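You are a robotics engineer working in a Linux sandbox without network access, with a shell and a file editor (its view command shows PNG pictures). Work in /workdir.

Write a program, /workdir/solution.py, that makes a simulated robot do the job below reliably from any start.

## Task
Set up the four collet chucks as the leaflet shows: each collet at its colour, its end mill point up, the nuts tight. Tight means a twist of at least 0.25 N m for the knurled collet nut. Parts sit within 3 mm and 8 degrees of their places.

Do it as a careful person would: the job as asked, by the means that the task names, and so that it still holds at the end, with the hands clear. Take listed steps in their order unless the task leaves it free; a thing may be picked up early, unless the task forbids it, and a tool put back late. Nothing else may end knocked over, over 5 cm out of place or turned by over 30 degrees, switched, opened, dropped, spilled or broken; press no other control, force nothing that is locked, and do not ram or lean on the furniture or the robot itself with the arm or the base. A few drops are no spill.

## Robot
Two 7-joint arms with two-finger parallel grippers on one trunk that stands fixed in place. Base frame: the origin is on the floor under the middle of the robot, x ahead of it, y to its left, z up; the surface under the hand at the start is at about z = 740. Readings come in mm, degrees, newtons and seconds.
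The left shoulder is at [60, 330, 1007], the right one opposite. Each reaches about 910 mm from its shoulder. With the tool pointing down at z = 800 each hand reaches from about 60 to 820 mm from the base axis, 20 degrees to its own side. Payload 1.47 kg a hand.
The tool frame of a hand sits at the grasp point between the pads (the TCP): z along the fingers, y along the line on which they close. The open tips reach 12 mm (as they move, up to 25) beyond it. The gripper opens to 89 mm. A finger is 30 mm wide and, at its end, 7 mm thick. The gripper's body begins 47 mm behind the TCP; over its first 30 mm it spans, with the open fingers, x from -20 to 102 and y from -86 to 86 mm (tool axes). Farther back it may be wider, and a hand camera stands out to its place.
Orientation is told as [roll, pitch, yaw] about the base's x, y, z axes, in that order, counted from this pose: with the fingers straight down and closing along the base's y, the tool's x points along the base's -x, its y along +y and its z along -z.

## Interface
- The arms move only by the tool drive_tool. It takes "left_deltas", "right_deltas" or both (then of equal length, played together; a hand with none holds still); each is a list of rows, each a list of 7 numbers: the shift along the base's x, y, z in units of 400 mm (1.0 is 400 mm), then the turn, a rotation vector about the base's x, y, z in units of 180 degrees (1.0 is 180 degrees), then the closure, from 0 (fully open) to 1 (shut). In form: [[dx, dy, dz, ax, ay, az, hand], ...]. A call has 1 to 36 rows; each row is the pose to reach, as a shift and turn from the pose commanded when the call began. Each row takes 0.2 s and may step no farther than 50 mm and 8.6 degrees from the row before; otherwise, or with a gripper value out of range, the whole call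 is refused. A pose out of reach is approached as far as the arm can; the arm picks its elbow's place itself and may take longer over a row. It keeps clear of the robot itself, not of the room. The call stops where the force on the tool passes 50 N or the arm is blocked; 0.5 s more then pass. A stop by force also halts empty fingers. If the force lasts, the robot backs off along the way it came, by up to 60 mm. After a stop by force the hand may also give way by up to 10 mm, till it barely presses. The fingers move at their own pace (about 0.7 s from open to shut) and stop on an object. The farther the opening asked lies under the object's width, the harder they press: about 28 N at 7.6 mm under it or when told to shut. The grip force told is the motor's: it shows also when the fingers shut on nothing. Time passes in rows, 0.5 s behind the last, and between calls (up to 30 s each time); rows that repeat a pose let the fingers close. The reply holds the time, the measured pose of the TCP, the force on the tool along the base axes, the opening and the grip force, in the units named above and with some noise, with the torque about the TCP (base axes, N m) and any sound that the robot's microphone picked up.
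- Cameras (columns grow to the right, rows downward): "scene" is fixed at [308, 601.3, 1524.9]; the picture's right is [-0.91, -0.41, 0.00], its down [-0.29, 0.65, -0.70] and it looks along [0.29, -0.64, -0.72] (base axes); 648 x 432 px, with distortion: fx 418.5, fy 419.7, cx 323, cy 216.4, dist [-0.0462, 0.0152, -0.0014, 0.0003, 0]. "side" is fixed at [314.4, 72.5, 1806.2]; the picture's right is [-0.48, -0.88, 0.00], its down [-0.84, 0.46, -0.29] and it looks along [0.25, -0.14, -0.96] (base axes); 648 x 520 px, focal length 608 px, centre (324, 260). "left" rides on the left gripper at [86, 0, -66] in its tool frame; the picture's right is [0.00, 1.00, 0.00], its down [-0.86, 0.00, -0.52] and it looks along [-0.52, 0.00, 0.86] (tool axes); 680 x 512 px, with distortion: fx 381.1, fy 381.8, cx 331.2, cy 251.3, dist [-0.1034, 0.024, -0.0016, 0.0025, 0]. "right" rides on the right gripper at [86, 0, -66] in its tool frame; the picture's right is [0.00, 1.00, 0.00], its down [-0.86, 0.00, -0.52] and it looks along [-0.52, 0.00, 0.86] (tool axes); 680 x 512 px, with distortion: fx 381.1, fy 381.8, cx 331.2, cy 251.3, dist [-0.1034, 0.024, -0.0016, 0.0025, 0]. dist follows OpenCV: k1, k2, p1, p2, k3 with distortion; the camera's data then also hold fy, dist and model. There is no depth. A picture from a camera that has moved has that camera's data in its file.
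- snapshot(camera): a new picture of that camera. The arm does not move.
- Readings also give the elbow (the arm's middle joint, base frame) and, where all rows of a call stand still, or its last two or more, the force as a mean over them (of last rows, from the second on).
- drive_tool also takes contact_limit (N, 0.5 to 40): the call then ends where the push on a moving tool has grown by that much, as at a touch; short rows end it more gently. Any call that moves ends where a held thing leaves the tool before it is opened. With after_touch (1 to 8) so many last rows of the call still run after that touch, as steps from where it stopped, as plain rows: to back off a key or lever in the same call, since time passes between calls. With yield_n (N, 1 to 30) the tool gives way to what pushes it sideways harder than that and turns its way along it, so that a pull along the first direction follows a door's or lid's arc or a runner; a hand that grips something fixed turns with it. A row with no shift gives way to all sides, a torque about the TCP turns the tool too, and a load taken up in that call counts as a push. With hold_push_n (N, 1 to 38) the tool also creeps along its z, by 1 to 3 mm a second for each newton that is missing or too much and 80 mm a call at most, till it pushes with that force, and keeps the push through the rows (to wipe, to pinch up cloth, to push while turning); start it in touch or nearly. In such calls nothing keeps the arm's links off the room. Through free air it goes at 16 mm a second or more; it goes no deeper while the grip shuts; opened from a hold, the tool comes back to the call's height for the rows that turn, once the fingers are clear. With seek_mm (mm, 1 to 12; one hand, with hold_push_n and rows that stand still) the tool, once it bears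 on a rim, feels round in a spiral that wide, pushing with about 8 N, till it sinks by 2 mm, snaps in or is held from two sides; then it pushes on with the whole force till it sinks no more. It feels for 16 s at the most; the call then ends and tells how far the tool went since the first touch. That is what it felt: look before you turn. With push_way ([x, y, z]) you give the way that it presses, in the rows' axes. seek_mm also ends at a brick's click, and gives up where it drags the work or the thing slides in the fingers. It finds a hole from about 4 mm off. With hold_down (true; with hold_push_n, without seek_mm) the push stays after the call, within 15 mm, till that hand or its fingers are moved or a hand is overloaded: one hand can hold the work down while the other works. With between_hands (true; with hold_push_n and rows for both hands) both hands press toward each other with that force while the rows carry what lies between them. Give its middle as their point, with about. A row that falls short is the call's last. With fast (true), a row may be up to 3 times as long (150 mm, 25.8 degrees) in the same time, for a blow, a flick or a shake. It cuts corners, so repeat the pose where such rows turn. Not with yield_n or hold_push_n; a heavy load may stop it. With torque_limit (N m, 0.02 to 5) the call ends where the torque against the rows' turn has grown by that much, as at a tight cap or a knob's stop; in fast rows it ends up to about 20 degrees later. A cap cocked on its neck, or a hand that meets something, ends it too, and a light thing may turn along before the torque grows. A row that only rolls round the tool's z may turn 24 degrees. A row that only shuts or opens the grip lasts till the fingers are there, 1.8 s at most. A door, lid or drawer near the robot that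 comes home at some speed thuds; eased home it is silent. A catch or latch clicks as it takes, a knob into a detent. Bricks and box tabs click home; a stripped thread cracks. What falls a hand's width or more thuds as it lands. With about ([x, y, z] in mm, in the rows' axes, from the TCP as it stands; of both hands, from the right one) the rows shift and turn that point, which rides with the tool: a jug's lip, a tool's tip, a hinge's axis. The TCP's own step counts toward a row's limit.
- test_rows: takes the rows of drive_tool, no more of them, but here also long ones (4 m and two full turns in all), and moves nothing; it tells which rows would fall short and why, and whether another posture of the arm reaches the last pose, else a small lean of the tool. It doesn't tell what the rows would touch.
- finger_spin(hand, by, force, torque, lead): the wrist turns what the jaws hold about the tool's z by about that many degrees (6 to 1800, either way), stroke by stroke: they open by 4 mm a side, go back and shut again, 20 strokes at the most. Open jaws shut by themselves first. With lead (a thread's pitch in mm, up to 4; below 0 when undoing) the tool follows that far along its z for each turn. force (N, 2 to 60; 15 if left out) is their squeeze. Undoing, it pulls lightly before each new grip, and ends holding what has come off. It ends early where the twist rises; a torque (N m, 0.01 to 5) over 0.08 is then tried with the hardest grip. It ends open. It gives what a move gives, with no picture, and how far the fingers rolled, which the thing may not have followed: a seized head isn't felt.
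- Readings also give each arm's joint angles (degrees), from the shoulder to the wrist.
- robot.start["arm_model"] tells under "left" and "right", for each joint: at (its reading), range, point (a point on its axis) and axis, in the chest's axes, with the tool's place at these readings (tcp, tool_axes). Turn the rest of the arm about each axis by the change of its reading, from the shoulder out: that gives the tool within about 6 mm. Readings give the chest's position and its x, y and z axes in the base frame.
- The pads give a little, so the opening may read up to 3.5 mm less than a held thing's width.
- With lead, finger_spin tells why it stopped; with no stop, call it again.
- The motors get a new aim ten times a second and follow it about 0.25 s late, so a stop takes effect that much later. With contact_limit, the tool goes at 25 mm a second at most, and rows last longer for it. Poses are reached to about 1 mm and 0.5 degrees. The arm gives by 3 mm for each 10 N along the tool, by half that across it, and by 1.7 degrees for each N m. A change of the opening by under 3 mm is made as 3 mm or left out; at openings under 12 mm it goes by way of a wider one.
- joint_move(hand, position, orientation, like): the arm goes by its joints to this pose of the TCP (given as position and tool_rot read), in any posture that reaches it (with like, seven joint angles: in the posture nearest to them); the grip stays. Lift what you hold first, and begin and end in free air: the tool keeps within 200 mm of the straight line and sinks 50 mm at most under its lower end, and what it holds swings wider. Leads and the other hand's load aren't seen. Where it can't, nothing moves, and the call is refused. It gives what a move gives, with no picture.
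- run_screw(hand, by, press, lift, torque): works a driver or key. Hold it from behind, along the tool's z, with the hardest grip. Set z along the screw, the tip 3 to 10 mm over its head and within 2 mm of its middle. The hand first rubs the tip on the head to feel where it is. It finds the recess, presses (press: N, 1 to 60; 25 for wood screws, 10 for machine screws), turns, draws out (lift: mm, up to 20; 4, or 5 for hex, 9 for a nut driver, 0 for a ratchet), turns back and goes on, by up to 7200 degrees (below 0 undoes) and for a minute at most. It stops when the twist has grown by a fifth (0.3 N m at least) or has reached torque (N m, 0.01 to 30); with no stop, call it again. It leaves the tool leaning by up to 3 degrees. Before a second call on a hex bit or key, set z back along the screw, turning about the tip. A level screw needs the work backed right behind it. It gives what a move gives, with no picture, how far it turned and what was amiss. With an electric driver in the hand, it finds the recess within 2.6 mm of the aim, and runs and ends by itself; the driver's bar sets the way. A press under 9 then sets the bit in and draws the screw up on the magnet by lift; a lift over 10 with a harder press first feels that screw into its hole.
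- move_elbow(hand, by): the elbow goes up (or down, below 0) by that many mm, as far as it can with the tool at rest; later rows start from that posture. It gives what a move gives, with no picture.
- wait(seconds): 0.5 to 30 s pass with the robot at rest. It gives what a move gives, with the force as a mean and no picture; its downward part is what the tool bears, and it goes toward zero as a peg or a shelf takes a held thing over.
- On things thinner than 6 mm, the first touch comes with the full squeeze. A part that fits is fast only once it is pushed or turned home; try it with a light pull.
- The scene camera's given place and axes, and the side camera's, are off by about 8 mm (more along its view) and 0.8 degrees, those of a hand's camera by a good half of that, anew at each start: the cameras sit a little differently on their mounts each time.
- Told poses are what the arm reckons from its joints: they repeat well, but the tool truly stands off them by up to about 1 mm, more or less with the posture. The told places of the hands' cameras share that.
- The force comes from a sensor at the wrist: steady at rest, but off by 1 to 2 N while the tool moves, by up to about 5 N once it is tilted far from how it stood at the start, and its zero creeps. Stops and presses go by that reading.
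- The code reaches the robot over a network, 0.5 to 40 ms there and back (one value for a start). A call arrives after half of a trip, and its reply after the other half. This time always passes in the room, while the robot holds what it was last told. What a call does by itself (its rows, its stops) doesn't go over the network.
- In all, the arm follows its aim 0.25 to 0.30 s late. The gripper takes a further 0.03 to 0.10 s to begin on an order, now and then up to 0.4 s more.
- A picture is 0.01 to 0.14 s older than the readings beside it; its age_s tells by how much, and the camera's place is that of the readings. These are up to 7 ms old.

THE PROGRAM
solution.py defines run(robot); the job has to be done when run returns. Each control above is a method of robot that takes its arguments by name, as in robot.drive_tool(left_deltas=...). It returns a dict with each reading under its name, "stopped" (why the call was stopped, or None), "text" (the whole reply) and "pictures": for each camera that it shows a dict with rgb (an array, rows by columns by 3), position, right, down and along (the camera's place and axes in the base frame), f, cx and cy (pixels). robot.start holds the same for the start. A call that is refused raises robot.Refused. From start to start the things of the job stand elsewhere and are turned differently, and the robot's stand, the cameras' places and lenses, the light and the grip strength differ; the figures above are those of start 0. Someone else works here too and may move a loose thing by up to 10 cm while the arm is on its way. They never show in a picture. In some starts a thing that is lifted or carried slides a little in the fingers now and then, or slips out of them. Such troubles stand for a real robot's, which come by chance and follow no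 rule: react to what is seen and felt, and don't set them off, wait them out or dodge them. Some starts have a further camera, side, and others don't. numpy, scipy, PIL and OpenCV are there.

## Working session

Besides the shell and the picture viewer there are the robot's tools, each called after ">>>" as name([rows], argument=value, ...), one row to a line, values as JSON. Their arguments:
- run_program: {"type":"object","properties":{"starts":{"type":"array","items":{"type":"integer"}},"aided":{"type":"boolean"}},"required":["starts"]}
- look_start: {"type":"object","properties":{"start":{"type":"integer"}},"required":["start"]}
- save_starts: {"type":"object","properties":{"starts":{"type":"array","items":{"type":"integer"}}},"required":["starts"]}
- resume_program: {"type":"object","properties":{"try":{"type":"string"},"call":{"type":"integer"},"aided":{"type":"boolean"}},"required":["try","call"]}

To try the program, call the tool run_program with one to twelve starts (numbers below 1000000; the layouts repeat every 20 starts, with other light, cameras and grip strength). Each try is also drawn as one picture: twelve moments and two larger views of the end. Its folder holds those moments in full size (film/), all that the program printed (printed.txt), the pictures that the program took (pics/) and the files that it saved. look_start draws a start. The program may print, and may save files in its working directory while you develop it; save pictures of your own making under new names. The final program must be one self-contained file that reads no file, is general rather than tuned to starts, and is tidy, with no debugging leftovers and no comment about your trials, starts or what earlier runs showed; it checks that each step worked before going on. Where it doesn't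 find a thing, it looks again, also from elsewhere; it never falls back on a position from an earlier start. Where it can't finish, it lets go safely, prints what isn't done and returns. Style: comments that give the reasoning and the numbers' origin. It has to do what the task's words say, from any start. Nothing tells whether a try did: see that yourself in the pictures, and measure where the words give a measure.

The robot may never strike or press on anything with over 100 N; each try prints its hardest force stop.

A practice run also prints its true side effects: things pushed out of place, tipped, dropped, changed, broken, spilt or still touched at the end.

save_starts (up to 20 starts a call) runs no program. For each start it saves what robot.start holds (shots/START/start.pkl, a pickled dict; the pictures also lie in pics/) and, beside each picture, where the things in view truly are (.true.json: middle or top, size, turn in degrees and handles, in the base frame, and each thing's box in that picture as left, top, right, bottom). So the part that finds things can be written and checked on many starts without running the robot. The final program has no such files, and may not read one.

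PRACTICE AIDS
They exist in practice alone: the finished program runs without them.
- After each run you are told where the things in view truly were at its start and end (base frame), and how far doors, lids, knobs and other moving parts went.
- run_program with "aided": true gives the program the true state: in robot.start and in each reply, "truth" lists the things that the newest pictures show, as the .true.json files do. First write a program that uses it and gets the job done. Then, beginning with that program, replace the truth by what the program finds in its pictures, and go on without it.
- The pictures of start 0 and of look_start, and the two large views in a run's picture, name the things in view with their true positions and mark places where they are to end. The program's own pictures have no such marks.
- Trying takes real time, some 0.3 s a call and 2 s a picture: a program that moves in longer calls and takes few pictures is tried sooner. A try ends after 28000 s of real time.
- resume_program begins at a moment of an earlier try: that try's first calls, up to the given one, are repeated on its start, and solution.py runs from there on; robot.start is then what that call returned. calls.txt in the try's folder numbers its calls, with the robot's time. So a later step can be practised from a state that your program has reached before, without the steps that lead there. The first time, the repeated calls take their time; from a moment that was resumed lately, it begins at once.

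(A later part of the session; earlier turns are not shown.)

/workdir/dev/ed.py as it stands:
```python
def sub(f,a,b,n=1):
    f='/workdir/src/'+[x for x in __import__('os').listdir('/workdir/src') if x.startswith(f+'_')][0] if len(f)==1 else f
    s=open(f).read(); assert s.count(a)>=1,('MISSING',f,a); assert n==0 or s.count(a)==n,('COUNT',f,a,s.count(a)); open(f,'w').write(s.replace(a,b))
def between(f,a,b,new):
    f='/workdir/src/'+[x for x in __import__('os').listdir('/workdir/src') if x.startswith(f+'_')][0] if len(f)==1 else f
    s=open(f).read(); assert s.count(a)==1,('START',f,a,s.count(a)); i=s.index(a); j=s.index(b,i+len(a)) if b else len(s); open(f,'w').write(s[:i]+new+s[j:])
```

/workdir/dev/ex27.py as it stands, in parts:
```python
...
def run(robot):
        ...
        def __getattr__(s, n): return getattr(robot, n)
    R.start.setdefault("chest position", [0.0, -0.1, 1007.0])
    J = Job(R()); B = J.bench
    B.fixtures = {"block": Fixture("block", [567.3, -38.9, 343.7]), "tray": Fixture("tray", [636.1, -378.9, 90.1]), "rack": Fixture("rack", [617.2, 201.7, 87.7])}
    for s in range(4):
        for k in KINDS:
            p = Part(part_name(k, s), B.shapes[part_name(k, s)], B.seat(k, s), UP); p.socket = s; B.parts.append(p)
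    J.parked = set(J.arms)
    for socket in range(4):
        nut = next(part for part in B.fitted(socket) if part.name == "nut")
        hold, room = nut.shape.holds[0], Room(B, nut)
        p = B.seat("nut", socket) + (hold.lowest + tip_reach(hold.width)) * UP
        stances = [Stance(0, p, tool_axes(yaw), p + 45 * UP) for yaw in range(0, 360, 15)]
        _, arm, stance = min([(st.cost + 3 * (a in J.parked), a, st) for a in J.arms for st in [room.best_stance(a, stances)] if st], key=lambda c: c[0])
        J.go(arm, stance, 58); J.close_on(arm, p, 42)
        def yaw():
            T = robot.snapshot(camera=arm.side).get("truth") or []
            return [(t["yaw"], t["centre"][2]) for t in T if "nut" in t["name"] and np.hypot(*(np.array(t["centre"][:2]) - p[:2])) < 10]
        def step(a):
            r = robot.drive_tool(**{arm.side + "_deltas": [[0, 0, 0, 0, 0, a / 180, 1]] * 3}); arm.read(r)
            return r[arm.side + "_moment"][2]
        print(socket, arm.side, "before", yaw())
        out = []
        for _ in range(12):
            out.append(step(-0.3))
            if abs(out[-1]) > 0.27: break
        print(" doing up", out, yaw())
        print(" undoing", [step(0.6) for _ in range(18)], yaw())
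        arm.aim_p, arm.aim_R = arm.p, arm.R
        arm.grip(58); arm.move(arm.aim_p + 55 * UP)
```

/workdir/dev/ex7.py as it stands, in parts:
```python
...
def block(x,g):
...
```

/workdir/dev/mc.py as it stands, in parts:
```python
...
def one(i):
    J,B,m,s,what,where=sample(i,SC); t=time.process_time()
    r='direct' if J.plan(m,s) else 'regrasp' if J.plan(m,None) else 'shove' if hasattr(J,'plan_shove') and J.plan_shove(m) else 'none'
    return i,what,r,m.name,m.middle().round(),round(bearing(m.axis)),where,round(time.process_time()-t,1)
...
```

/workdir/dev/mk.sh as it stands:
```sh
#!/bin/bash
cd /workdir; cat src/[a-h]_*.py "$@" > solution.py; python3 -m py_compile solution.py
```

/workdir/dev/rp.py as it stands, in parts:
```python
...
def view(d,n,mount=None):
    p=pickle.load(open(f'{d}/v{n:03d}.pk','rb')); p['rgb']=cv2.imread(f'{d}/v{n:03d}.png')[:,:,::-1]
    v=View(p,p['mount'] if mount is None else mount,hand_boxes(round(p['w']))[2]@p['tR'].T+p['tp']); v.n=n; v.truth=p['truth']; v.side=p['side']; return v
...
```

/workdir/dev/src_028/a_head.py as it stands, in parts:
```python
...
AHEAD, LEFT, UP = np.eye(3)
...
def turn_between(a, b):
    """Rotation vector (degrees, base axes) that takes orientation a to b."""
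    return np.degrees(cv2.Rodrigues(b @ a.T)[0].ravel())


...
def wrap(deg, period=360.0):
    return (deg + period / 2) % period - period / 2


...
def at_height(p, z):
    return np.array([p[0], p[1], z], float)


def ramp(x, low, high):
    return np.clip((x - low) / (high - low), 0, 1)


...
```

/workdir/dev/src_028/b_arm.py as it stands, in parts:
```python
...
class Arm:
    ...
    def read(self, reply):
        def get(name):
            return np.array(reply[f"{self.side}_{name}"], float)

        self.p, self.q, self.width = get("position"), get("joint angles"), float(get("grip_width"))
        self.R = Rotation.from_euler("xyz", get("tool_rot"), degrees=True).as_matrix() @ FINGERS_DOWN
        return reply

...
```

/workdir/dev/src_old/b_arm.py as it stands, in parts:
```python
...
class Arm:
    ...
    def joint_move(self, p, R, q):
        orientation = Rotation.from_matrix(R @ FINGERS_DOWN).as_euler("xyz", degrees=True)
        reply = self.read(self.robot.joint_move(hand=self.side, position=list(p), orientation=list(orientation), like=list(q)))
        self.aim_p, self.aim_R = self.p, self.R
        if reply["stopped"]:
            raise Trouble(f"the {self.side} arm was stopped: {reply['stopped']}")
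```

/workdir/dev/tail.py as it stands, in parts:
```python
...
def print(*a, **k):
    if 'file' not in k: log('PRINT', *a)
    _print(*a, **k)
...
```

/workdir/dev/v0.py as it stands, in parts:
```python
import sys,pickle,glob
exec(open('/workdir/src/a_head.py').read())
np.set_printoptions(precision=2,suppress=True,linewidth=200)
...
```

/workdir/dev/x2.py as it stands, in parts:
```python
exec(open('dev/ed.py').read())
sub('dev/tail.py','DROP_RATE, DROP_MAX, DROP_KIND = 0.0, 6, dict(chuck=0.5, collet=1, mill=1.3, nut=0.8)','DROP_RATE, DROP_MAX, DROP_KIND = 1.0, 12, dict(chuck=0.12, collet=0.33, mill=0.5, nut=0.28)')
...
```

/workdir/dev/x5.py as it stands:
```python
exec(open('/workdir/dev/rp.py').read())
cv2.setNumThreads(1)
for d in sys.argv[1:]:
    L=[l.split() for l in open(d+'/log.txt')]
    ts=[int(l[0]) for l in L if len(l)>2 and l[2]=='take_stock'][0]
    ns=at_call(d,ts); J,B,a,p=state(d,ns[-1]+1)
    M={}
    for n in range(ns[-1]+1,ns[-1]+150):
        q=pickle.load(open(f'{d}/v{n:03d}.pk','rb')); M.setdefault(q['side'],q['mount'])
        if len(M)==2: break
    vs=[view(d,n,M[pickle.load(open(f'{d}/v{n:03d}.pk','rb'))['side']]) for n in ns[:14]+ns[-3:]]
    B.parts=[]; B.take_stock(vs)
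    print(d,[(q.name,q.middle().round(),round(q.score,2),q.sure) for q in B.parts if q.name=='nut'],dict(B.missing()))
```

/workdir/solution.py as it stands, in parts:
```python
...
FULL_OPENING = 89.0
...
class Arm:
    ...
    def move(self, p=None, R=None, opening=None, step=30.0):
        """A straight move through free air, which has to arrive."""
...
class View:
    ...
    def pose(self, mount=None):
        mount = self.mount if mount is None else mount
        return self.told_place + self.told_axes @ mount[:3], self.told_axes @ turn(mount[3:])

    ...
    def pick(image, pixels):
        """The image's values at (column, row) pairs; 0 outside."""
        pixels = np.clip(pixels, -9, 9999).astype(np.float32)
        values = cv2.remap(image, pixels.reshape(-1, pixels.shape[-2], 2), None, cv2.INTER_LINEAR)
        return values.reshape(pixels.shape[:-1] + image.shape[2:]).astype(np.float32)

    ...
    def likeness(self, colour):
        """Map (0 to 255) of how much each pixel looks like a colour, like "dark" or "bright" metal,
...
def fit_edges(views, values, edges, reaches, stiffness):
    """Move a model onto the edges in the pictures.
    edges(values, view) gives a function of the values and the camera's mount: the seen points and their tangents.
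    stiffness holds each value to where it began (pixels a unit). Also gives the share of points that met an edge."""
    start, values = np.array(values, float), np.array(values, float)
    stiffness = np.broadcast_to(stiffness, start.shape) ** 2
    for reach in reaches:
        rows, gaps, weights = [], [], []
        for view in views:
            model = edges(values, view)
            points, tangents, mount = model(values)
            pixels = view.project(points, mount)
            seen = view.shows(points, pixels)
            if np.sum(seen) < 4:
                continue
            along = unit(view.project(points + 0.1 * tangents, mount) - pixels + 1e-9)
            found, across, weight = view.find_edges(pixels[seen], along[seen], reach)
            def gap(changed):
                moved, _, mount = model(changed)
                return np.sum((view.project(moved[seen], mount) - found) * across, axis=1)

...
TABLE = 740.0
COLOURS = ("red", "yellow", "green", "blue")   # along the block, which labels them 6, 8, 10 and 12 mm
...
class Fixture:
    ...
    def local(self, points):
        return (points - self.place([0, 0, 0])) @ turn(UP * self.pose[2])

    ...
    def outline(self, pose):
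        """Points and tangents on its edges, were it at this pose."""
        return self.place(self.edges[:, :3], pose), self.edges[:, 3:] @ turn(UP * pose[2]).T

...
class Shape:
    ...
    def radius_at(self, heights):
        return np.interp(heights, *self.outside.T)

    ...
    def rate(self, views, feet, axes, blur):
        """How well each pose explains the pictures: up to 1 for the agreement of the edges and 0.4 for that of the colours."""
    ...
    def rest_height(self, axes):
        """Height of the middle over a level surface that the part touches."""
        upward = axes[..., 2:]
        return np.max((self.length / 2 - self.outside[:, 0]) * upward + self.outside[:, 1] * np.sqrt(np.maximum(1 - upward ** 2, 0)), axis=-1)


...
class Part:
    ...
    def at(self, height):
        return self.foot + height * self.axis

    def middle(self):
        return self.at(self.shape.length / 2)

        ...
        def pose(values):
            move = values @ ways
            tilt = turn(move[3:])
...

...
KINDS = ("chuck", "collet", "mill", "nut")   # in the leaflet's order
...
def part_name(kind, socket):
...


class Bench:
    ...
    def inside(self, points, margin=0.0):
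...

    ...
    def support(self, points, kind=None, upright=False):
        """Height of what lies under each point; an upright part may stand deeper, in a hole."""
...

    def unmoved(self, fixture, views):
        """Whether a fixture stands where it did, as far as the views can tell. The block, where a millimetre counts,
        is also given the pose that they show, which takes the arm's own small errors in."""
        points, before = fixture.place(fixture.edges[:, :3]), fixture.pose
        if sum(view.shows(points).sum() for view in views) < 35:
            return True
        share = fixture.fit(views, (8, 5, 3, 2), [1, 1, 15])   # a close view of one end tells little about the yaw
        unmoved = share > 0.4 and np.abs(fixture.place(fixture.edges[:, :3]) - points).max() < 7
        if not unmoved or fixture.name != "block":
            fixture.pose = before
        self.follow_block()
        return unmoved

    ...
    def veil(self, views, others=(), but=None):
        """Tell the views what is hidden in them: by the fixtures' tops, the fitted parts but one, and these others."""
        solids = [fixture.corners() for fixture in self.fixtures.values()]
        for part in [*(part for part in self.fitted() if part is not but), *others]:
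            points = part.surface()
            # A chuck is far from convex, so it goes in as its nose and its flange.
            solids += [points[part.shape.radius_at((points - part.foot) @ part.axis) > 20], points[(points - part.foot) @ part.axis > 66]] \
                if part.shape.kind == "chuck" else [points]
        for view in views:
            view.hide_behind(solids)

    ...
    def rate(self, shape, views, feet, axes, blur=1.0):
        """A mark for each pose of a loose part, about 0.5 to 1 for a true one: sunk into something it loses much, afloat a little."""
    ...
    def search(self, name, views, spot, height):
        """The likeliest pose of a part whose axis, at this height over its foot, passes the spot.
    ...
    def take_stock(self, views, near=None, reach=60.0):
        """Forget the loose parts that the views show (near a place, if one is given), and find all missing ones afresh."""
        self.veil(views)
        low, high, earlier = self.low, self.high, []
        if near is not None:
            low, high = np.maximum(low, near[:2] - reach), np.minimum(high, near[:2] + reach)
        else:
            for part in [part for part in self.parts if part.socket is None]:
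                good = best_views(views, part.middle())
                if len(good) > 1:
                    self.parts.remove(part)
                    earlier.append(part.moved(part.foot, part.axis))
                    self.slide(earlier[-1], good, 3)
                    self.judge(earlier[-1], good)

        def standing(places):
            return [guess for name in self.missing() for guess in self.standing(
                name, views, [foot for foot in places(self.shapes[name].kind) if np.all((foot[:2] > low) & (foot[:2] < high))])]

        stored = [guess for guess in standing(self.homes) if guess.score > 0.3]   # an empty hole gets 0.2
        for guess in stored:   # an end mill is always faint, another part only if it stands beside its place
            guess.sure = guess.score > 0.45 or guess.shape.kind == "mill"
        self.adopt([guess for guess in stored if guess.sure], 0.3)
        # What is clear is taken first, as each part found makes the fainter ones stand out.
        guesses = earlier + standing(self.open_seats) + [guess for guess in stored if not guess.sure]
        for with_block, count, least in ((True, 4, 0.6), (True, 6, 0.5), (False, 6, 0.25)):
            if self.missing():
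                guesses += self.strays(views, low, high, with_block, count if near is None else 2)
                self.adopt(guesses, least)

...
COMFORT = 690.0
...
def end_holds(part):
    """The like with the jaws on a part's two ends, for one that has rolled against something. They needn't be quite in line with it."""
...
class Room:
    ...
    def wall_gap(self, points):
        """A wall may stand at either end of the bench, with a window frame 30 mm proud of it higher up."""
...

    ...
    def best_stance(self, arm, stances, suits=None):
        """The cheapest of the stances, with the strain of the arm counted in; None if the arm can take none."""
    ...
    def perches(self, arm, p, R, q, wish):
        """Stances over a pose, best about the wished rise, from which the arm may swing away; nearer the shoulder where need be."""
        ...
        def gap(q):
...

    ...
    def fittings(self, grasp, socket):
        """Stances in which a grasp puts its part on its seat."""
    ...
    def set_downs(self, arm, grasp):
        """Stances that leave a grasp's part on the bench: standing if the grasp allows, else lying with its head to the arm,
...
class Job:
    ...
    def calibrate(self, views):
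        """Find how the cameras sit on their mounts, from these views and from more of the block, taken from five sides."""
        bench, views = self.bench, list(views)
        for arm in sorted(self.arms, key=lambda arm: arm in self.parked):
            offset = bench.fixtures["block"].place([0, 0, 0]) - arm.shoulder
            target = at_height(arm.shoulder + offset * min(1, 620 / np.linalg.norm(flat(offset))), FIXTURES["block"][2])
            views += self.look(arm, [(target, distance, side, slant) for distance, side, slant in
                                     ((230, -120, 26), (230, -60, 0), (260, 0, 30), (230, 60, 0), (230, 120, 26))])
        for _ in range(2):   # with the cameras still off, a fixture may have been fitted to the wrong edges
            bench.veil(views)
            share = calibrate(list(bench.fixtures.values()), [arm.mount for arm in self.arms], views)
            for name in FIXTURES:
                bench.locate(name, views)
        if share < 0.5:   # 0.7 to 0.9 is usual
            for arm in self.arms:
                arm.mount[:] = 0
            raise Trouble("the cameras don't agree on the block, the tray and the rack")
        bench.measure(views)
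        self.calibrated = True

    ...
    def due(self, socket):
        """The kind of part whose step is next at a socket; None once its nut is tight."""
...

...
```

```bash
cd /workdir && python3 - <<'E'
s=open('dev/ex27.py').read()
i=s.index('        def yaw():'); j=s.index('        arm.aim_p, arm.aim_R = arm.p, arm.R')
s=s[:i]+'''        def yaw():
            T = robot.snapshot(camera=arm.side).get("truth") or []
            g = lambda n: ([t["yaw"] for t in T if t["name"].endswith(n) and np.hypot(*(np.array(t["centre"][:2]) - p[:2])) < 10] or [np.nan])[0]
            return np.array([g("nut"), g("chuck")])
        R0, y0 = arm.R, yaw()
        def step(a):
            r = robot.drive_tool(**{arm.side + "_deltas": [[0, 0, 0, 0, 0, a / 180, 1]]}); arm.read(r)
            y = wrap(yaw() - y0)
            return f"h{turn_between(R0, arm.R)[2]:.1f} n{y[0]:.0f} c{y[1]:.0f} M{r[arm.side + '_moment'][2]} w{arm.width} g{r[arm.side + '_grip_force']}"
        print(socket, " | ".join(step(2) for _ in range(15)))
'''+s[j:]
s=s.replace('for socket in range(4):\n        nut','for socket in (0, 2, 1):\n        nut')
open('dev/ex28.py','w').write(s)
E
dev/mk.sh dev/ex28.py
```

```text
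(no output)
```

>>> resume_program(try="028_start185", call=526, aided=true)

```text
start 185: the program ran to its end; ended at 1175 s after 111 calls; force stops 0; side effects: none; picture: runs/030_start185/film.png
truly, at the start (base frame, mm): setting block middle [567.0, -39.0, 774.0], turned -16.0 degrees; collet chuck middle [579.0, 243.0, 808.0], turned 88.0 degrees; red collet middle [637.0, -346.0, 763.0], turned 90.0 degrees; six millimetre end mill middle [697.0, -414.0, 774.0], turned 90.0 degrees; collet chuck middle [479.0, 141.0, 792.0], turned 127.0 degrees; yellow collet middle [688.0, -575.0, 757.0], turned -34.0 degrees; eight millimetre end mill middle [697.0, -278.0, 777.0], turned 90.0 degrees; collet chuck middle [659.0, 239.0, 808.0], turned 178.0 degrees; green collet middle [637.0, -278.0, 763.0], turned 90.0 degrees; ten millimetre end mill middle [697.0, -482.0, 782.0], turned 90.0 degrees; collet chuck middle [656.0, 160.0, 808.0], turned 88.0 degrees; blue collet middle [637.0, -414.0, 763.0], turned 90.0 degrees; twelve millimetre end mill middle [697.0, -346.0, 787.0], turned 90.0 degrees; knurled collet nut middle [571.0, -278.0, 767.0], turned 90.0 degrees; knurled collet nut middle [571.0, -346.0, 767.0], turned 90.0 degrees; knurled collet nut middle [494.0, -408.0, 751.0], turned 48.0 degrees
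truly, at the end (base frame, mm): setting block middle [567.0, -39.0, 774.0], turned -16.0 degrees; collet chuck middle [533.0, -29.0, 806.0], turned 165.0 degrees; red collet middle [466.0, -10.0, 850.0], turned -151.0 degrees; six millimetre end mill middle [466.0, -10.0, 861.0], turned -99.0 degrees; collet chuck middle [668.0, -68.0, 806.0], turned 165.0 degrees; yellow collet middle [533.0, -30.0, 850.0], turned -47.0 degrees; eight millimetre end mill middle [533.0, -29.0, 864.0], turned -155.0 degrees; collet chuck middle [600.0, -49.0, 806.0], turned 165.0 degrees; green collet middle [601.0, -49.0, 850.0], turned 101.0 degrees; ten millimetre end mill middle [601.0, -48.0, 869.0], turned 114.0 degrees; collet chuck middle [466.0, -10.0, 806.0], turned 165.0 degrees; twelve millimetre end mill middle [667.0, -68.0, 874.0], turned 130.0 degrees; knurled collet nut middle [466.0, -10.0, 861.0], turned -151.0 degrees; knurled collet nut middle [533.0, -29.0, 861.0], turned 43.0 degrees; knurled collet nut middle [600.0, -49.0, 861.0], turned -14.0 degrees; knurled collet nut middle [668.0, -68.0, 861.0], turned -94.0 degrees
0 h1.7 n1 c1 M-0.06 w42.2 g27.6 | h3.4 n2 c2 M-0.2 w41.4 g27.9 | h5.5 n2 c2 M-0.16 w41.4 g27.5 | h7.7 n2 c2 M-0.12 w41.1 g27.6 | h9.9 n2 c2 M-0.04 w41.1 g25.9 | h11.9 n2 c2 M-0.04 w40.7 g25.0 | h13.4 n2 c2 M-0.26 w40.3 g25.0 | h15.1 n3 c2 M-0.52 w40.7 g25.0 | h16.8 n5 c2 M-0.46 w40.7 g25.0 | h19.2 n7 c2 M-0.37 w40.7 g25.2 | h21.3 n9 c2 M-0.28 w40.7 g24.9 | h23.3 n11 c2 M-0.22 w40.7 g25.2 | h25.9 n14 c2 M-0.16 w40.7 g24.2 | h27.6 n15 c2 M-0.12 w40.7 g24.9 | h29.9 n18 c2 M-0.09 w40.7 g25.3
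2 h2.1 n2 c2 M-0.06 w42.2 g27.6 | h3.7 n2 c2 M-0.24 w42.2 g28.3 | h5.7 n2 c2 M-0.2 w41.4 g27.7 | h7.7 n2 c2 M-0.15 w41.4 g27.3 | h10.1 n2 c2 M-0.1 w41.1 g25.8 | h12.0 n2 c2 M-0.03 w41.1 g26.2 | h14.0 n2 c2 M-0.04 w40.7 g24.8 | h15.5 n2 c2 M-0.33 w40.3 g24.9 | h17.2 n3 c2 M-0.49 w40.7 g25.4 | h19.1 n3 c2 M-0.56 w41.1 g26.4 | h21.1 n3 c2 M-0.5 w41.1 g26.5 | h23.1 n3 c2 M-0.47 w41.4 g26.9 | h25.3 n3 c2 M-0.42 w41.4 g27.9 | h27.3 n3 c2 M-0.39 w42.2 g28.3 | h29.3 n3 c2 M-0.36 w42.2 g28.4
1 h0.9 n1 c0 M-0.58 w41.1 g27.9 | h3.0 n1 c0 M-0.5 w41.4 g28.0 | h5.1 n1 c0 M-0.43 w41.4 g27.6 | h7.5 n1 c0 M-0.39 w41.4 g27.5 | h9.4 n1 c0 M-0.34 w42.2 g28.0 | h11.6 n1 c0 M-0.32 w42.2 g27.8 | h13.8 n1 c0 M-0.25 w42.2 g27.6 | h15.4 n1 c0 M-0.25 w42.2 g27.7 | h17.8 n1 c0 M-0.19 w41.4 g27.7 | h19.5 n1 c0 M-0.25 w41.4 g28.0 | h21.3 n1 c0 M-0.29 w41.4 g27.5 | h23.5 n2 c0 M-0.32 w41.4 g27.9 | h25.4 n2 c0 M-0.34 w41.4 g28.1 | h27.6 n2 c0 M-0.28 w41.4 g28.4 | h29.4 n2 c0 M-0.26 w41.4 g28.2
```

```bash
cd /workdir && rm -rf runs/029_* runs/030_* && dev/mk.sh && python3 - <<'E'
import ast,re,collections
s=open('solution.py').read(); t=ast.parse(s)
words=collections.Counter(n.id for n in ast.walk(t) if isinstance(n,ast.Name) and isinstance(n.ctx,ast.Load))+collections.Counter(n.attr for n in ast.walk(t) if isinstance(n,ast.Attribute) and isinstance(n.ctx,ast.Load))
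for n in ast.walk(t):
    if isinstance(n,(ast.FunctionDef,ast.ClassDef)) and not words[n.name] and not n.name.startswith('__'): print('unused def',n.name)
    if isinstance(n,ast.Attribute) and isinstance(n.ctx,ast.Store) and not words[n.attr]: print('unused attr',n.attr)
    if isinstance(n,ast.Name) and isinstance(n.ctx,ast.Store) and not words[n.id] and n.id!='_': print('unused name',n.id)
    if isinstance(n,ast.alias) and not words[n.asname or n.name]: print('unused import',n.name)
    if isinstance(n,ast.FunctionDef):
        loads={m.id for m in ast.walk(n) if isinstance(m,ast.Name) and isinstance(m.ctx,ast.Load)}
        for a in n.args.args:
            if a.arg not in loads and a.arg not in('self','_'): print('unused arg',n.name,a.arg)
        for m in ast.walk(n):
            if isinstance(m,ast.Name) and isinstance(m.ctx,ast.Store) and m.id not in loads and m.id!='_': print('unused local',n.name,m.id)
L=s.split('\n'); print(len(L),[sum(len(l)>w for l in L) for w in (120,130,140,150)])
for i,l in enumerate(L):
    if '#' in l and not l.startswith('# ---') and '# ----' not in l and re.search(r'\d|usual|start|tr(y|ial)|run',l.split('#',1)[1]): print(i+1,l.split('#',1)[1][:170])
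E
```

```text
1978 [97, 41, 12, 1]
166  200 mm a radian weighs a turn like a shift
169  The elbow is straight at 23 degrees, and the wrist's axes line up at 0.
179  The wrist lies 247 mm behind the TCP and 76 mm off the tool's axis, 645 mm from the shoulder at the most.
291  Logarithms make an edge on a black nut count as much as one on a bright face; 12 counts damp the grain.
365  slopes under 4 % a pixel are faint
427  along the block, which labels them 6, 8, 10 and 12 mm
459  the colour tabs are 48 by 8 mm
512  A mount may be 10 mm off, enough to mistake one edge for the next, so each is tried from several guesses.
584  The cut as a raster of quarter millimetres, a little lean so that no face hides itself, and 2 mm stout.
842  It leans back from its lower edge by 20 degrees or more, and is about 300 mm high.
1087  an empty hole gets 0.2
1106  A nut is turned with the tool upright, which at that height reaches 705 mm from its shoulder at full stretch.
1108  the block may be drawn nearer by this much; the task allows 50 mm
1214  The robot refuses to bring a link within some 220 mm of the other shoulder or the waiting hand.
1447  The push (N) at which a part counts as touching; the sensor errs by up to 2 N on the move.
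1457  stances in which a grasp has failed, so that the next try differs
1534  0.7 to 0.9 is usual
1665  The pads give a little, but the end mills differ by only 2 mm.
1862  A call gives about 1100 degrees, as does the thread. On a nut that is tight already,
1871  The pictures tell its height only to 2 mm, so a twist that comes after most of the thread's length counts as well.
1929  an arm may start out with its elbow right at a wall
```

```bash
cd /workdir && awk 'length>130 {print FILENAME":"FNR": "$0}' src/*.py | sed 's/^src.//; s/_[a-z]*.py//'
```

```text
b:46:         self.rest = at_height(self.shoulder + 240 * AHEAD, 1320)   # where its hand waits: so high that the other arm passes underneath
b:124:             rows = [[*((p - self.aim_p) / 400), *(turn_between(self.aim_R, R) / 180), 1 - self.opening / FULL_OPENING] for p, R in batch]
b:174:             stop = self.read(self.robot.joint_move(hand=self.side, position=list(p), orientation=list(orientation), like=list(like)))["stopped"]
c:25:         u, v = cv2.initUndistortRectifyMap(lens, np.array(picture.get("dist", [0.0] * 5), float), None, self.lens, size, cv2.CV_32FC1)
c:100:             xx, yy, xy = (cv2.GaussianBlur(cv2.transform(g, np.full((1, 3), 1 / 3)), (0, 0), 0.7) for g in (gx * gx, gy * gy, gx * gy))
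d:75:         self.pose, share = fit_edges(views, self.pose, lambda _, view: lambda pose: (*self.outline(pose), view.mount), reaches, stiffness)
d:123:     layers = {colour: np.pad(cv2.GaussianBlur(total / np.maximum(count, 1), (0, 0), 1.0), pad) for colour, total in totals.items()}
e:113:                 colour_sum = colour_sum + weight * ((view.pick(view.likeness(colour), pixels) * seen) @ signs) / (255 * self.FACE_POINTS)
e:121:         return np.max((self.length / 2 - self.outside[:, 0]) * upward + self.outside[:, 1] * np.sqrt(np.maximum(1 - upward ** 2, 0)), axis=-1)
e:131:         "nut": Shape("nut", [(0, 16.3, "|dark"), (0, 19.6, "|"), (1.5, 21, "dark"), (15, 21, "dark"), (22, 16.8, "|dark"), (22, 8.6, "|"),
e:133:     for colour, bore, length, flutes, coat in zip(COLOURS, (6, 8, 10, 12), (57, 63, 72, 83), (16, 20, 22, 24), ("dark", "gold", "dark", "bright")):
e:137:                        (34, 11.3, "|" + colour), (34, r, "|")], [(colour, 31, 9), ("foreign", 17, 11)], [(24, 32, 25.4, 21.5, 33)], 0.15)
f:98:         return next((shift for shift in shifts if not np.all(np.abs(rack.local(points + shift)[:, :2]) < [rack.length + 5, rack.width + 5], axis=1).any()),
f:130:         return Counter(part_name(kind, socket) for kind in KINDS for socket in range(4)) - Counter(part.name for part in self.parts)
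f:138:             solids += [points[part.shape.radius_at((points - part.foot) @ part.axis) > 20], points[(points - part.foot) @ part.axis > 66]] \
f:157:         """A mark for each pose of a loose part, about 0.5 to 1 for a true one: sunk into something it loses much, afloat a little."""
f:164:             marks -= 0.3 * sum(np.maximum(shape.rate(views, feet + way * (shape.length + 3) * axes, axes, blur) - 0.1, 0) for way in (-1, 1))
f:198:         axes = np.vstack([ring(z, np.sqrt(1 - z * z), 2.4 * np.arange(60)), ring(0, 1, np.radians(np.arange(0, 360, 6))), [UP] * 10, [-UP] * 6])
f:203:         for tries, shift, tilt, blur, keep in ((10, 4, 0, 3.0, 36), (20, 3, 3, 3.0, 16), (32, 1.8, 1.8, 1.0, 8), (40, 1, 1, 1.0, 3)):
f:208:             score = self.rate(shape, views, (new_points - height * new_axes).reshape(-1, 3), new_axes.reshape(-1, 3), blur).reshape(-1, tries)
f:221:         if abs(part.axis[2] - rise) > 0.35 or not standing and self.support(np.array([part.foot, part.at(shape.length)])).max() > level:
f:247:         return [self.fixtures[holder].place([x, y, -HOLE_DEPTH.get((holder, kind), 0)]) for x, y in holes if holder in self.fixtures]
f:271:         # A stray chuck shows the slots that its outline lacks, which costs it some of its mark. What once proved false counts less.
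g:60:     """The like with the jaws on a part's two ends, for one that has rolled against something. They needn't be quite in line with it."""
g:63:         for sense, slew, lean in itertools.product((1, -1), (0, -4, 4, -8, 8, -13, 13, -19, 19), (0, -8, 8, -18, 18, -30, 30, -45, 45)):
g:67:                 yield 0.05 * abs(lean) + 0.2 * abs(slew) + 0.2 * abs(across), hold, part.middle() - R @ [across, 0, tip_reach(hold.width) - 10], R
g:71:     """Cost of a posture: a swung elbow, a twisted or straight wrist, and a stretched arm, the more so with no reach left for corrections."""
g:93:         return np.min(np.minimum(points[:, 1] - self.bench.low[1], self.bench.high[1] - points[:, 1]) - 30 * ramp(points[:, 2], 900, 950))
g:102:         return min(np.maximum(low[:, None] - local, local - high[:, None]).max(axis=2).min(initial=self.FAR), self.wall_gap(corners))
g:149:         """Stances over a pose, best about the wished rise, from which the arm may swing away; nearer the shoulder where need be."""
g:174:         pairs = sorted(itertools.product(self.perches(arm, arm.p, arm.R, arm.q, wish), self.perches(arm, goal.above, goal.R, goal.q, wish)),
g:261:         taken = ~bench.inside(bench.grid) | ~ndimage.binary_closing(bench.mat, np.ones((21, 21))) | (bench.support(bench.grid + UP * 900) > TABLE)
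g:312:                 goals.append((max(reach, COMFORT - 30) + 0.1 * np.linalg.norm(move[:2]) + 3 * abs(move[2]) + max(25 - gap(pose), 0), pose))
g:345:     return [(block.place(held, pose), turn(UP * (pose[2] - block.pose[2])) @ R) for pose in np.linspace(block.pose, goal, count + 1)[1:]]
h:134:         """Draw the block nearer if a socket is beyond both arms. It slides in the jaws on the way, so this may take a few goes."""
h:186:                 endings[key] = room.best_stance(arm, room.set_downs(arm, grasp) if socket is None else room.fittings(grasp, socket))
h:190:             return sum(np.linalg.norm(stance.p - miss.p) < 12 and np.linalg.norm(turn_between(stance.R, miss.R)) < 25 for miss in self.misses)
h:194:             families = [(0.02 * abs(lean) + 2 * (lean < 0), side_holds(part, lean)) for lean in range(-165, 181, 15)] + [(10, end_holds(part))]
h:397:         """One call of finger_spin on a fitted nut. Its strokes wind the wrist up and grow short, so each call begins from the stance."""
h:455:         if kind == "mill" and not any(part.sure for part in loose):   # a look over the bench may miss one that stands in its collet
h:532:             print(f"The {COLOURS[socket]} chuck is " + (f"NOT DONE, from its {self.due(socket)} on." if self.due(socket) else "set up."))
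```

```bash
cd /workdir && cp solution.py dev/before_tidy.py && python3 - <<'E'
exec(open('dev/ed.py').read())
s=open('src/a_head.py').read()
open('src/a_head.py','w').write('''"""Set up four collet chucks in their setting block, in the leaflet's order: chucks, collets, end mills, nuts.

Seeing.  The hand cameras look over the bench, and are calibrated on the edges of the block, the tray and the rack.
         All parts are turned shapes, so each is found by matching its outline to several views.
Moving.  Grasps, postures and ways are chosen from a model of the arms and of all that was seen on the bench.
         The last millimetres are felt: a part is lowered to a touch, and feels round for its hole if it meets a rim.
Checks.  The jaws' opening tells whether the right part is held, a picture whether it sits on its seat,
         and the wrist's twist whether a nut is tight. After any mishap the bench is looked over afresh.

Lengths are in mm and angles in degrees, in the robot's base frame unless said otherwise.
"""

'''+s)
def brk(f,a,b,indent):
    "break the line between a and b"
    sub(f,a+' '+b,a+'\n'+' '*indent+b)
sub('b','''        self.rest = at_height(self.shoulder + 240 * AHEAD, 1320)   # where its hand waits: so high that the other arm passes underneath
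''','''        # Its hand waits so high that the other arm passes underneath.
        self.rest = at_height(self.shoulder + 240 * AHEAD, 1320)
''')
brk('b','1 - self.opening / FULL_OPENING]','for p, R in batch]',20)
sub('b','''            stop = self.read(self.robot.joint_move(hand=self.side, position=list(p), orientation=list(orientation), like=list(like)))["stopped"]
''','''            reply = self.robot.joint_move(hand=self.side, position=list(p), orientation=list(orientation), like=list(like))
            stop = self.read(reply)["stopped"]
''')
sub('c','''        u, v = cv2.initUndistortRectifyMap(lens, np.array(picture.get("dist", [0.0] * 5), float), None, self.lens, size, cv2.CV_32FC1)
''','''        distortion = np.array(picture.get("dist", [0.0] * 5), float)
        u, v = cv2.initUndistortRectifyMap(lens, distortion, None, self.lens, size, cv2.CV_32FC1)
''')
brk('c','(0, 0), 0.7)','for g in (gx * gx',26)
brk('d','(*self.outline(pose), view.mount),','reaches, stiffness)',37)
brk('d','(0, 0), 1.0), pad)','for colour, total',14)
sub('e','''                colour_sum = colour_sum + weight * ((view.pick(view.likeness(colour), pixels) * seen) @ signs) / (255 * self.FACE_POINTS)
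''','''                contrast = (view.pick(view.likeness(colour), pixels) * seen) @ signs
                colour_sum = colour_sum + weight * contrast / (255 * self.FACE_POINTS)
''')
sub('e','''        upward = axes[..., 2:]
        return np.max((self.length / 2 - self.outside[:, 0]) * upward + self.outside[:, 1] * np.sqrt(np.maximum(1 - upward ** 2, 0)), axis=-1)
''','''        upward, (heights, radii) = axes[..., 2:], self.outside.T
        return np.max((self.length / 2 - heights) * upward + radii * np.sqrt(np.maximum(1 - upward ** 2, 0)), axis=-1)
''')
sub('e','''(22, 16.8, "|dark"), (22, 8.6, "|"),
                             (18, 8.6, "|"), (18, 16.3, "dark")], [("foreign", 11, 16)], [(1.5, 15, 42, 3, 18)])}
''','''(22, 16.8, "|dark"),
                             (22, 8.6, "|"), (18, 8.6, "|"), (18, 16.3, "dark")],
                     [("foreign", 11, 16)], [(1.5, 15, 42, 3, 18)])}
''')
brk('e','(16, 20, 22, 24),','("dark", "gold"',50)
brk('e','(34, r, "|")],','[(colour, 31, 9)',12)
between('f','        return next((shift for shift in shifts if not np.all','\n    def unmoved','''        edge = [rack.length + 5, rack.width + 5]
        clear = (shift for shift in shifts if not np.all(np.abs(rack.local(points + shift)[:, :2]) < edge, axis=1).any())
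        return next(clear, np.zeros(3))
''')
sub('f','''        return Counter(part_name(kind, socket) for kind in KINDS for socket in range(4)) - Counter(part.name for part in self.parts)
''','''        needed = Counter(part_name(kind, socket) for kind in KINDS for socket in range(4))
        return needed - Counter(part.name for part in self.parts)
''')
between('f','            # A chuck is far from convex','        for view in views:','''            if part.shape.kind == "chuck":   # far from convex, so it goes in as its flange and its nose
                heights = (points - part.foot) @ part.axis
                solids += [points[part.shape.radius_at(heights) > 20], points[heights > 66]]
            else:
                solids.append(points)
''')
sub('f','about 0.5 to 1 for a true one: sunk into something it loses much, afloat a little."""','about 0.5 to 1 for a true one.\n        Sunk into something it loses much, afloat a little."""')
brk('f','axes, blur) - 0.1, 0)','for way in (-1, 1))',31)
brk('f','np.radians(np.arange(0, 360, 6))),','[UP] * 10',26)
sub('f','''        for tries, shift, tilt, blur, keep in ((10, 4, 0, 3.0, 36), (20, 3, 3, 3.0, 16), (32, 1.8, 1.8, 1.0, 8), (40, 1, 1, 1.0, 3)):
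''','''        rounds = ((10, 4, 0, 3.0, 36), (20, 3, 3, 3.0, 16), (32, 1.8, 1.8, 1.0, 8), (40, 1, 1, 1.0, 3))
        for tries, shift, tilt, blur, keep in rounds:
''')
sub('f','''            score = self.rate(shape, views, (new_points - height * new_axes).reshape(-1, 3), new_axes.reshape(-1, 3), blur).reshape(-1, tries)
''','''            new_feet = new_points - height * new_axes
            score = self.rate(shape, views, new_feet.reshape(-1, 3), new_axes.reshape(-1, 3), blur).reshape(-1, tries)
''')
sub('f','''        if abs(part.axis[2] - rise) > 0.35 or not standing and self.support(np.array([part.foot, part.at(shape.length)])).max() > level:
''','''        propped = not standing and self.support(np.array([part.foot, part.at(shape.length)])).max() > level
        if propped or abs(part.axis[2] - rise) > 0.35:
''')
sub('f','some of its mark. What once proved false counts less.','some of its mark.\n        # What once proved false counts less.')
sub('g',"rolled against something. They needn't","rolled against something.\n    They needn't")
sub('g','''        for sense, slew, lean in itertools.product((1, -1), (0, -4, 4, -8, 8, -13, 13, -19, 19), (0, -8, 8, -18, 18, -30, 30, -45, 45)):
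''','''        slews, leans = (0, -4, 4, -8, 8, -13, 13, -19, 19), (0, -8, 8, -18, 18, -30, 30, -45, 45)
        for sense, slew, lean in itertools.product((1, -1), slews, leans):
''')
sub('g','''                yield 0.05 * abs(lean) + 0.2 * abs(slew) + 0.2 * abs(across), hold, part.middle()''','''                cost = 0.05 * abs(lean) + 0.2 * abs(slew) + 0.2 * abs(across)
                yield cost, hold, part.middle()''')
sub('g','and a stretched arm, the more so','and a stretched arm,\n    the more so')
sub('g','''        return np.min(np.minimum(points[:, 1] - self.bench.low[1], self.bench.high[1] - points[:, 1]) - 30 * ramp(points[:, 2], 900, 950))
''','''        _, y, z = points.T
        return np.min(np.minimum(y - self.bench.low[1], self.bench.high[1] - y) - 30 * ramp(z, 900, 950))
''')
sub('g','''        return min(np.maximum(low[:, None] - local, local - high[:, None]).max(axis=2).min(initial=self.FAR), self.wall_gap(corners))
''','''        gaps = np.maximum(low[:, None] - local, local - high[:, None]).max(axis=2)
        return min(gaps.min(initial=self.FAR), self.wall_gap(corners))
''')
sub('g','may swing away; nearer the shoulder','may swing away;\n        nearer the shoulder')
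brk('g','self.perches(arm, arm.p, arm.R, arm.q, wish),','self.perches(arm, goal.above',41)
sub('g','''        taken = ~bench.inside(bench.grid) | ~ndimage.binary_closing(bench.mat, np.ones((21, 21))) | (bench.support(bench.grid + UP * 900) > TABLE)
''','''        taken = ~bench.inside(bench.grid) | ~ndimage.binary_closing(bench.mat, np.ones((21, 21)))
        taken |= bench.support(bench.grid + UP * 900) > TABLE
''')
sub('g','''                goals.append((max(reach, COMFORT - 30) + 0.1 * np.linalg.norm(move[:2]) + 3 * abs(move[2]) + max(25 - gap(pose), 0), pose))
''','''                cost = max(reach, COMFORT - 30) + 0.1 * np.linalg.norm(move[:2]) + 3 * abs(move[2]) + max(25 - gap(pose), 0)
                goals.append((cost, pose))
''')
brk('g','(pose[2] - block.pose[2])) @ R)','for pose in np.linspace',12)
sub('h','beyond both arms. It slides','beyond both arms.\n        It slides')
sub('h','''                endings[key] = room.best_stance(arm, room.set_downs(arm, grasp) if socket is None else room.fittings(grasp, socket))
''','''                stances = room.set_downs(arm, grasp) if socket is None else room.fittings(grasp, socket)
                endings[key] = room.best_stance(arm, stances)
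''')
brk('h','(stance.R, miss.R)) < 25','for miss in self.misses)',23)
sub('h','''for lean in range(-165, 181, 15)] + [(10, end_holds(part))]
''','''for lean in range(-165, 181, 15)]
            families.append((10, end_holds(part)))
''')
sub('h','on a fitted nut. Its strokes','on a fitted nut.\n        Its strokes')
sub('h','''        if kind == "mill" and not any(part.sure for part in loose):   # a look over the bench may miss one that stands in its collet
''','''        # A look over the bench may miss an end mill that already stands in its collet.
        if kind == "mill" and not any(part.sure for part in loose):
''')
sub('h','''            print(f"The {COLOURS[socket]} chuck is " + (f"NOT DONE, from its {self.due(socket)} on." if self.due(socket) else "set up."))
''','''            state = f"NOT DONE, from its {self.due(socket)} on" if self.due(socket) else "set up"
            print(f"The {COLOURS[socket]} chuck is {state}.")
''')
sub('h','# 0.7 to 0.9 is usual','# a true fit meets most of the edges')
sub('f','# an empty hole gets 0.2',"# more than an empty hole's rim is worth")
E
dev/mk.sh && awk 'length>130' solution.py | wc -l && python3 - <<'E'
import ast,difflib
def norm(f):
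    t=ast.parse(open(f).read())
    for n in ast.walk(t):
        if isinstance(n,(ast.FunctionDef,ast.ClassDef,ast.Module)) and ast.get_docstring(n): n.body=n.body[1:] or [ast.Pass()]
    return ast.unparse(t).split('\n')
d=[l for l in difflib.unified_diff(norm('/workdir/dev/before_tidy.py'),norm('/workdir/solution.py'),lineterm='',n=0) if l[0] in '+-']
print(len(d)); print('\n'.join(l[0]+l[1:].strip()[:110] for l in d if l[0]=='+'))
E
export OMP_NUM_THREADS=1 OPENBLAS_NUM_THREADS=1; python3 dev/x5.py runs/022_start148 runs/026_start170; sed -n 1,40p dev/mc.py | cut -c1-220
```

```text
1
64
+++
+reply = self.robot.joint_move(hand=self.side, position=list(p), orientation=list(orientation), like=list(like)
+stop = self.read(reply)['stopped']
+distortion = np.array(picture.get('dist', [0.0] * 5), float)
+u, v = cv2.initUndistortRectifyMap(lens, distortion, None, self.lens, size, cv2.CV_32FC1)
+contrast = view.pick(view.likeness(colour), pixels) * seen @ signs
+colour_sum = colour_sum + weight * contrast / (255 * self.FACE_POINTS)
+upward, (heights, radii) = (axes[..., 2:], self.outside.T)
+return np.max((self.length / 2 - heights) * upward + radii * np.sqrt(np.maximum(1 - upward ** 2, 0)), axis=-1)
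+edge = [rack.length + 5, rack.width + 5]
+clear = (shift for shift in shifts if not np.all(np.abs(rack.local(points + shift)[:, :2]) < edge, axis=1).any
+return next(clear, np.zeros(3))
+needed = Counter((part_name(kind, socket) for kind in KINDS for socket in range(4)))
+return needed - Counter((part.name for part in self.parts))
+if part.shape.kind == 'chuck':
+heights = (points - part.foot) @ part.axis
+solids += [points[part.shape.radius_at(heights) > 20], points[heights > 66]]
+else:
+solids.append(points)
+rounds = ((10, 4, 0, 3.0, 36), (20, 3, 3, 3.0, 16), (32, 1.8, 1.8, 1.0, 8), (40, 1, 1, 1.0, 3))
+for tries, shift, tilt, blur, keep in rounds:
+new_feet = new_points - height * new_axes
+score = self.rate(shape, views, new_feet.reshape(-1, 3), new_axes.reshape(-1, 3), blur).reshape(-1, tries)
+propped = not standing and self.support(np.array([part.foot, part.at(shape.length)])).max() > level
+if propped or abs(part.axis[2] - rise) > 0.35:
+slews, leans = ((0, -4, 4, -8, 8, -13, 13, -19, 19), (0, -8, 8, -18, 18, -30, 30, -45, 45))
+for sense, slew, lean in itertools.product((1, -1), slews, leans):
+cost = 0.05 * abs(lean) + 0.2 * abs(slew) + 0.2 * abs(across)
+yield (cost, hold, part.middle() - R @ [across, 0, tip_reach(hold.width) - 10], R)
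+_, y, z = points.T
+return np.min(np.minimum(y - self.bench.low[1], self.bench.high[1] - y) - 30 * ramp(z, 900, 950))
+gaps = np.maximum(low[:, None] - local, local - high[:, None]).max(axis=2)
+return min(gaps.min(initial=self.FAR), self.wall_gap(corners))
+taken = ~bench.inside(bench.grid) | ~ndimage.binary_closing(bench.mat, np.ones((21, 21)))
+taken |= bench.support(bench.grid + UP * 900) > TABLE
+cost = max(reach, COMFORT - 30) + 0.1 * np.linalg.norm(move[:2]) + 3 * abs(move[2]) + max(25 - gap(pose), 0)
+goals.append((cost, pose))
+stances = room.set_downs(arm, grasp) if socket is None else room.fittings(grasp, socket)
+endings[key] = room.best_stance(arm, stances)
+families = [(0.02 * abs(lean) + 2 * (lean < 0), side_holds(part, lean)) for lean in range(-165, 181, 15)]
+families.append((10, end_holds(part)))
+state = f'NOT DONE, from its {self.due(socket)} on' if self.due(socket) else 'set up'
+print(f'The {COLOURS[socket]} chuck is {state}.')
runs/022_start148 [('nut', array([ 576., -120.,  767.]), 0.89, False), ('nut', array([ 615., -420.,  751.]), 0.87, False), ('nut', array([ 570., -290.,  767.]), 0.84, False), ('nut', array([ 548., -226.,  767.]), 0.83, False)] {}
runs/026_start170 [('nut', array([ 521., -228.,  767.]), 0.85, True), ('nut', array([ 521., -296.,  767.]), 0.81, True), ('nut', array([ 437., -399.,  751.]), 0.85, False), ('nut', array([ 514., -443.,  767.]), 0.8, False)] {}
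# graspability of mills that rolled against things: mc.py N [seed] ; MC_ONLY=ids
exec(open('/workdir/dev/rp.py').read())
import collections
from multiprocessing import Pool
def scenes():
    out=[]
    for d in sorted(glob.glob('runs/0*')):
        if not os.path.exists(d+'/bench.pk'): continue
        for f in sorted(glob.glob(d+'/v*.pk')):
            p=pickle.load(open(f,'rb'))
            if p['grasp'] and 'mill' in p['grasp'][0] and (d,p['grasp'][0]) not in [(o[0],o[2]) for o in out]: out.append((d,int(f[-6:-3]),p['grasp'][0]))
    return out
def hit(B,m):
    S=m.surface()
    for n,f in B.fixtures.items():
        l=np.abs(f.local(S))
        if n=='block':
            if np.any((l[:,0]<BLOCK_PLATE[0])&(l[:,1]<BLOCK_PLATE[1])&(S[:,2]<BLOCK_PLATE[2]-.1)): return 'plate'
        ins=(l[:,0]<f.length)&(l[:,1]<f.width)&(S[:,2]<f.top-.1)
        if n=='rack': ins&=(l[:,0]>f.length-10)
        if ins.any(): return n
    if (B.leaflet[B.cell(S+8*AHEAD)]>0).any() and (B.leaflet[B.cell(S-6*AHEAD)]>0).any(): return 'leaflet'
    if (S[:,1].min()<B.low[1] or S[:,1].max()>B.high[1]): return 'wall'
    for p in B.parts:
        if np.linalg.norm(p.middle()-m.middle())<110 and p.depth_of(S).max()>0: return 'part'
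def sample(i,SC):
    rng=np.random.default_rng(i); d,n,name=SC[rng.integers(len(SC))]; J,B,a,p=state(d,n); a.grasp=None; sh=B.shapes[name]; s=COLOURS.index(name.split()[0])
    while True:
        A,Z=B.fixtures['tray'].place([0,0,0])+62*AHEAD,B.seat('mill',s)
        c=A+(Z-A)*rng.uniform(-.1,1.2)+rng.normal(size=3)*35; c[2]=900; c[2]=B.support(c)+sh.radius; yaw=rng.uniform(0,360)
        mk=lambda c,yaw: Part(name,sh,c-heading(yaw)*sh.length/2,heading(yaw))
        if hit(B,mk(c,yaw)): continue
        way=heading(yaw+90); what='free'
        for _ in range(int(rng.exponential(80))):
            c2=c+way; c2[2]=min(c[2],B.support(c2)+sh.radius); h=hit(B,mk(c2,yaw))
            if h and c2[2]<c[2]: what=None; break
            if h:
                what=h; sg=[g for g in (1,-1) if not hit(B,mk(c+way*.45,yaw+g))]
                for _ in range(int(rng.uniform(0,200))):
                    if not sg: break
```

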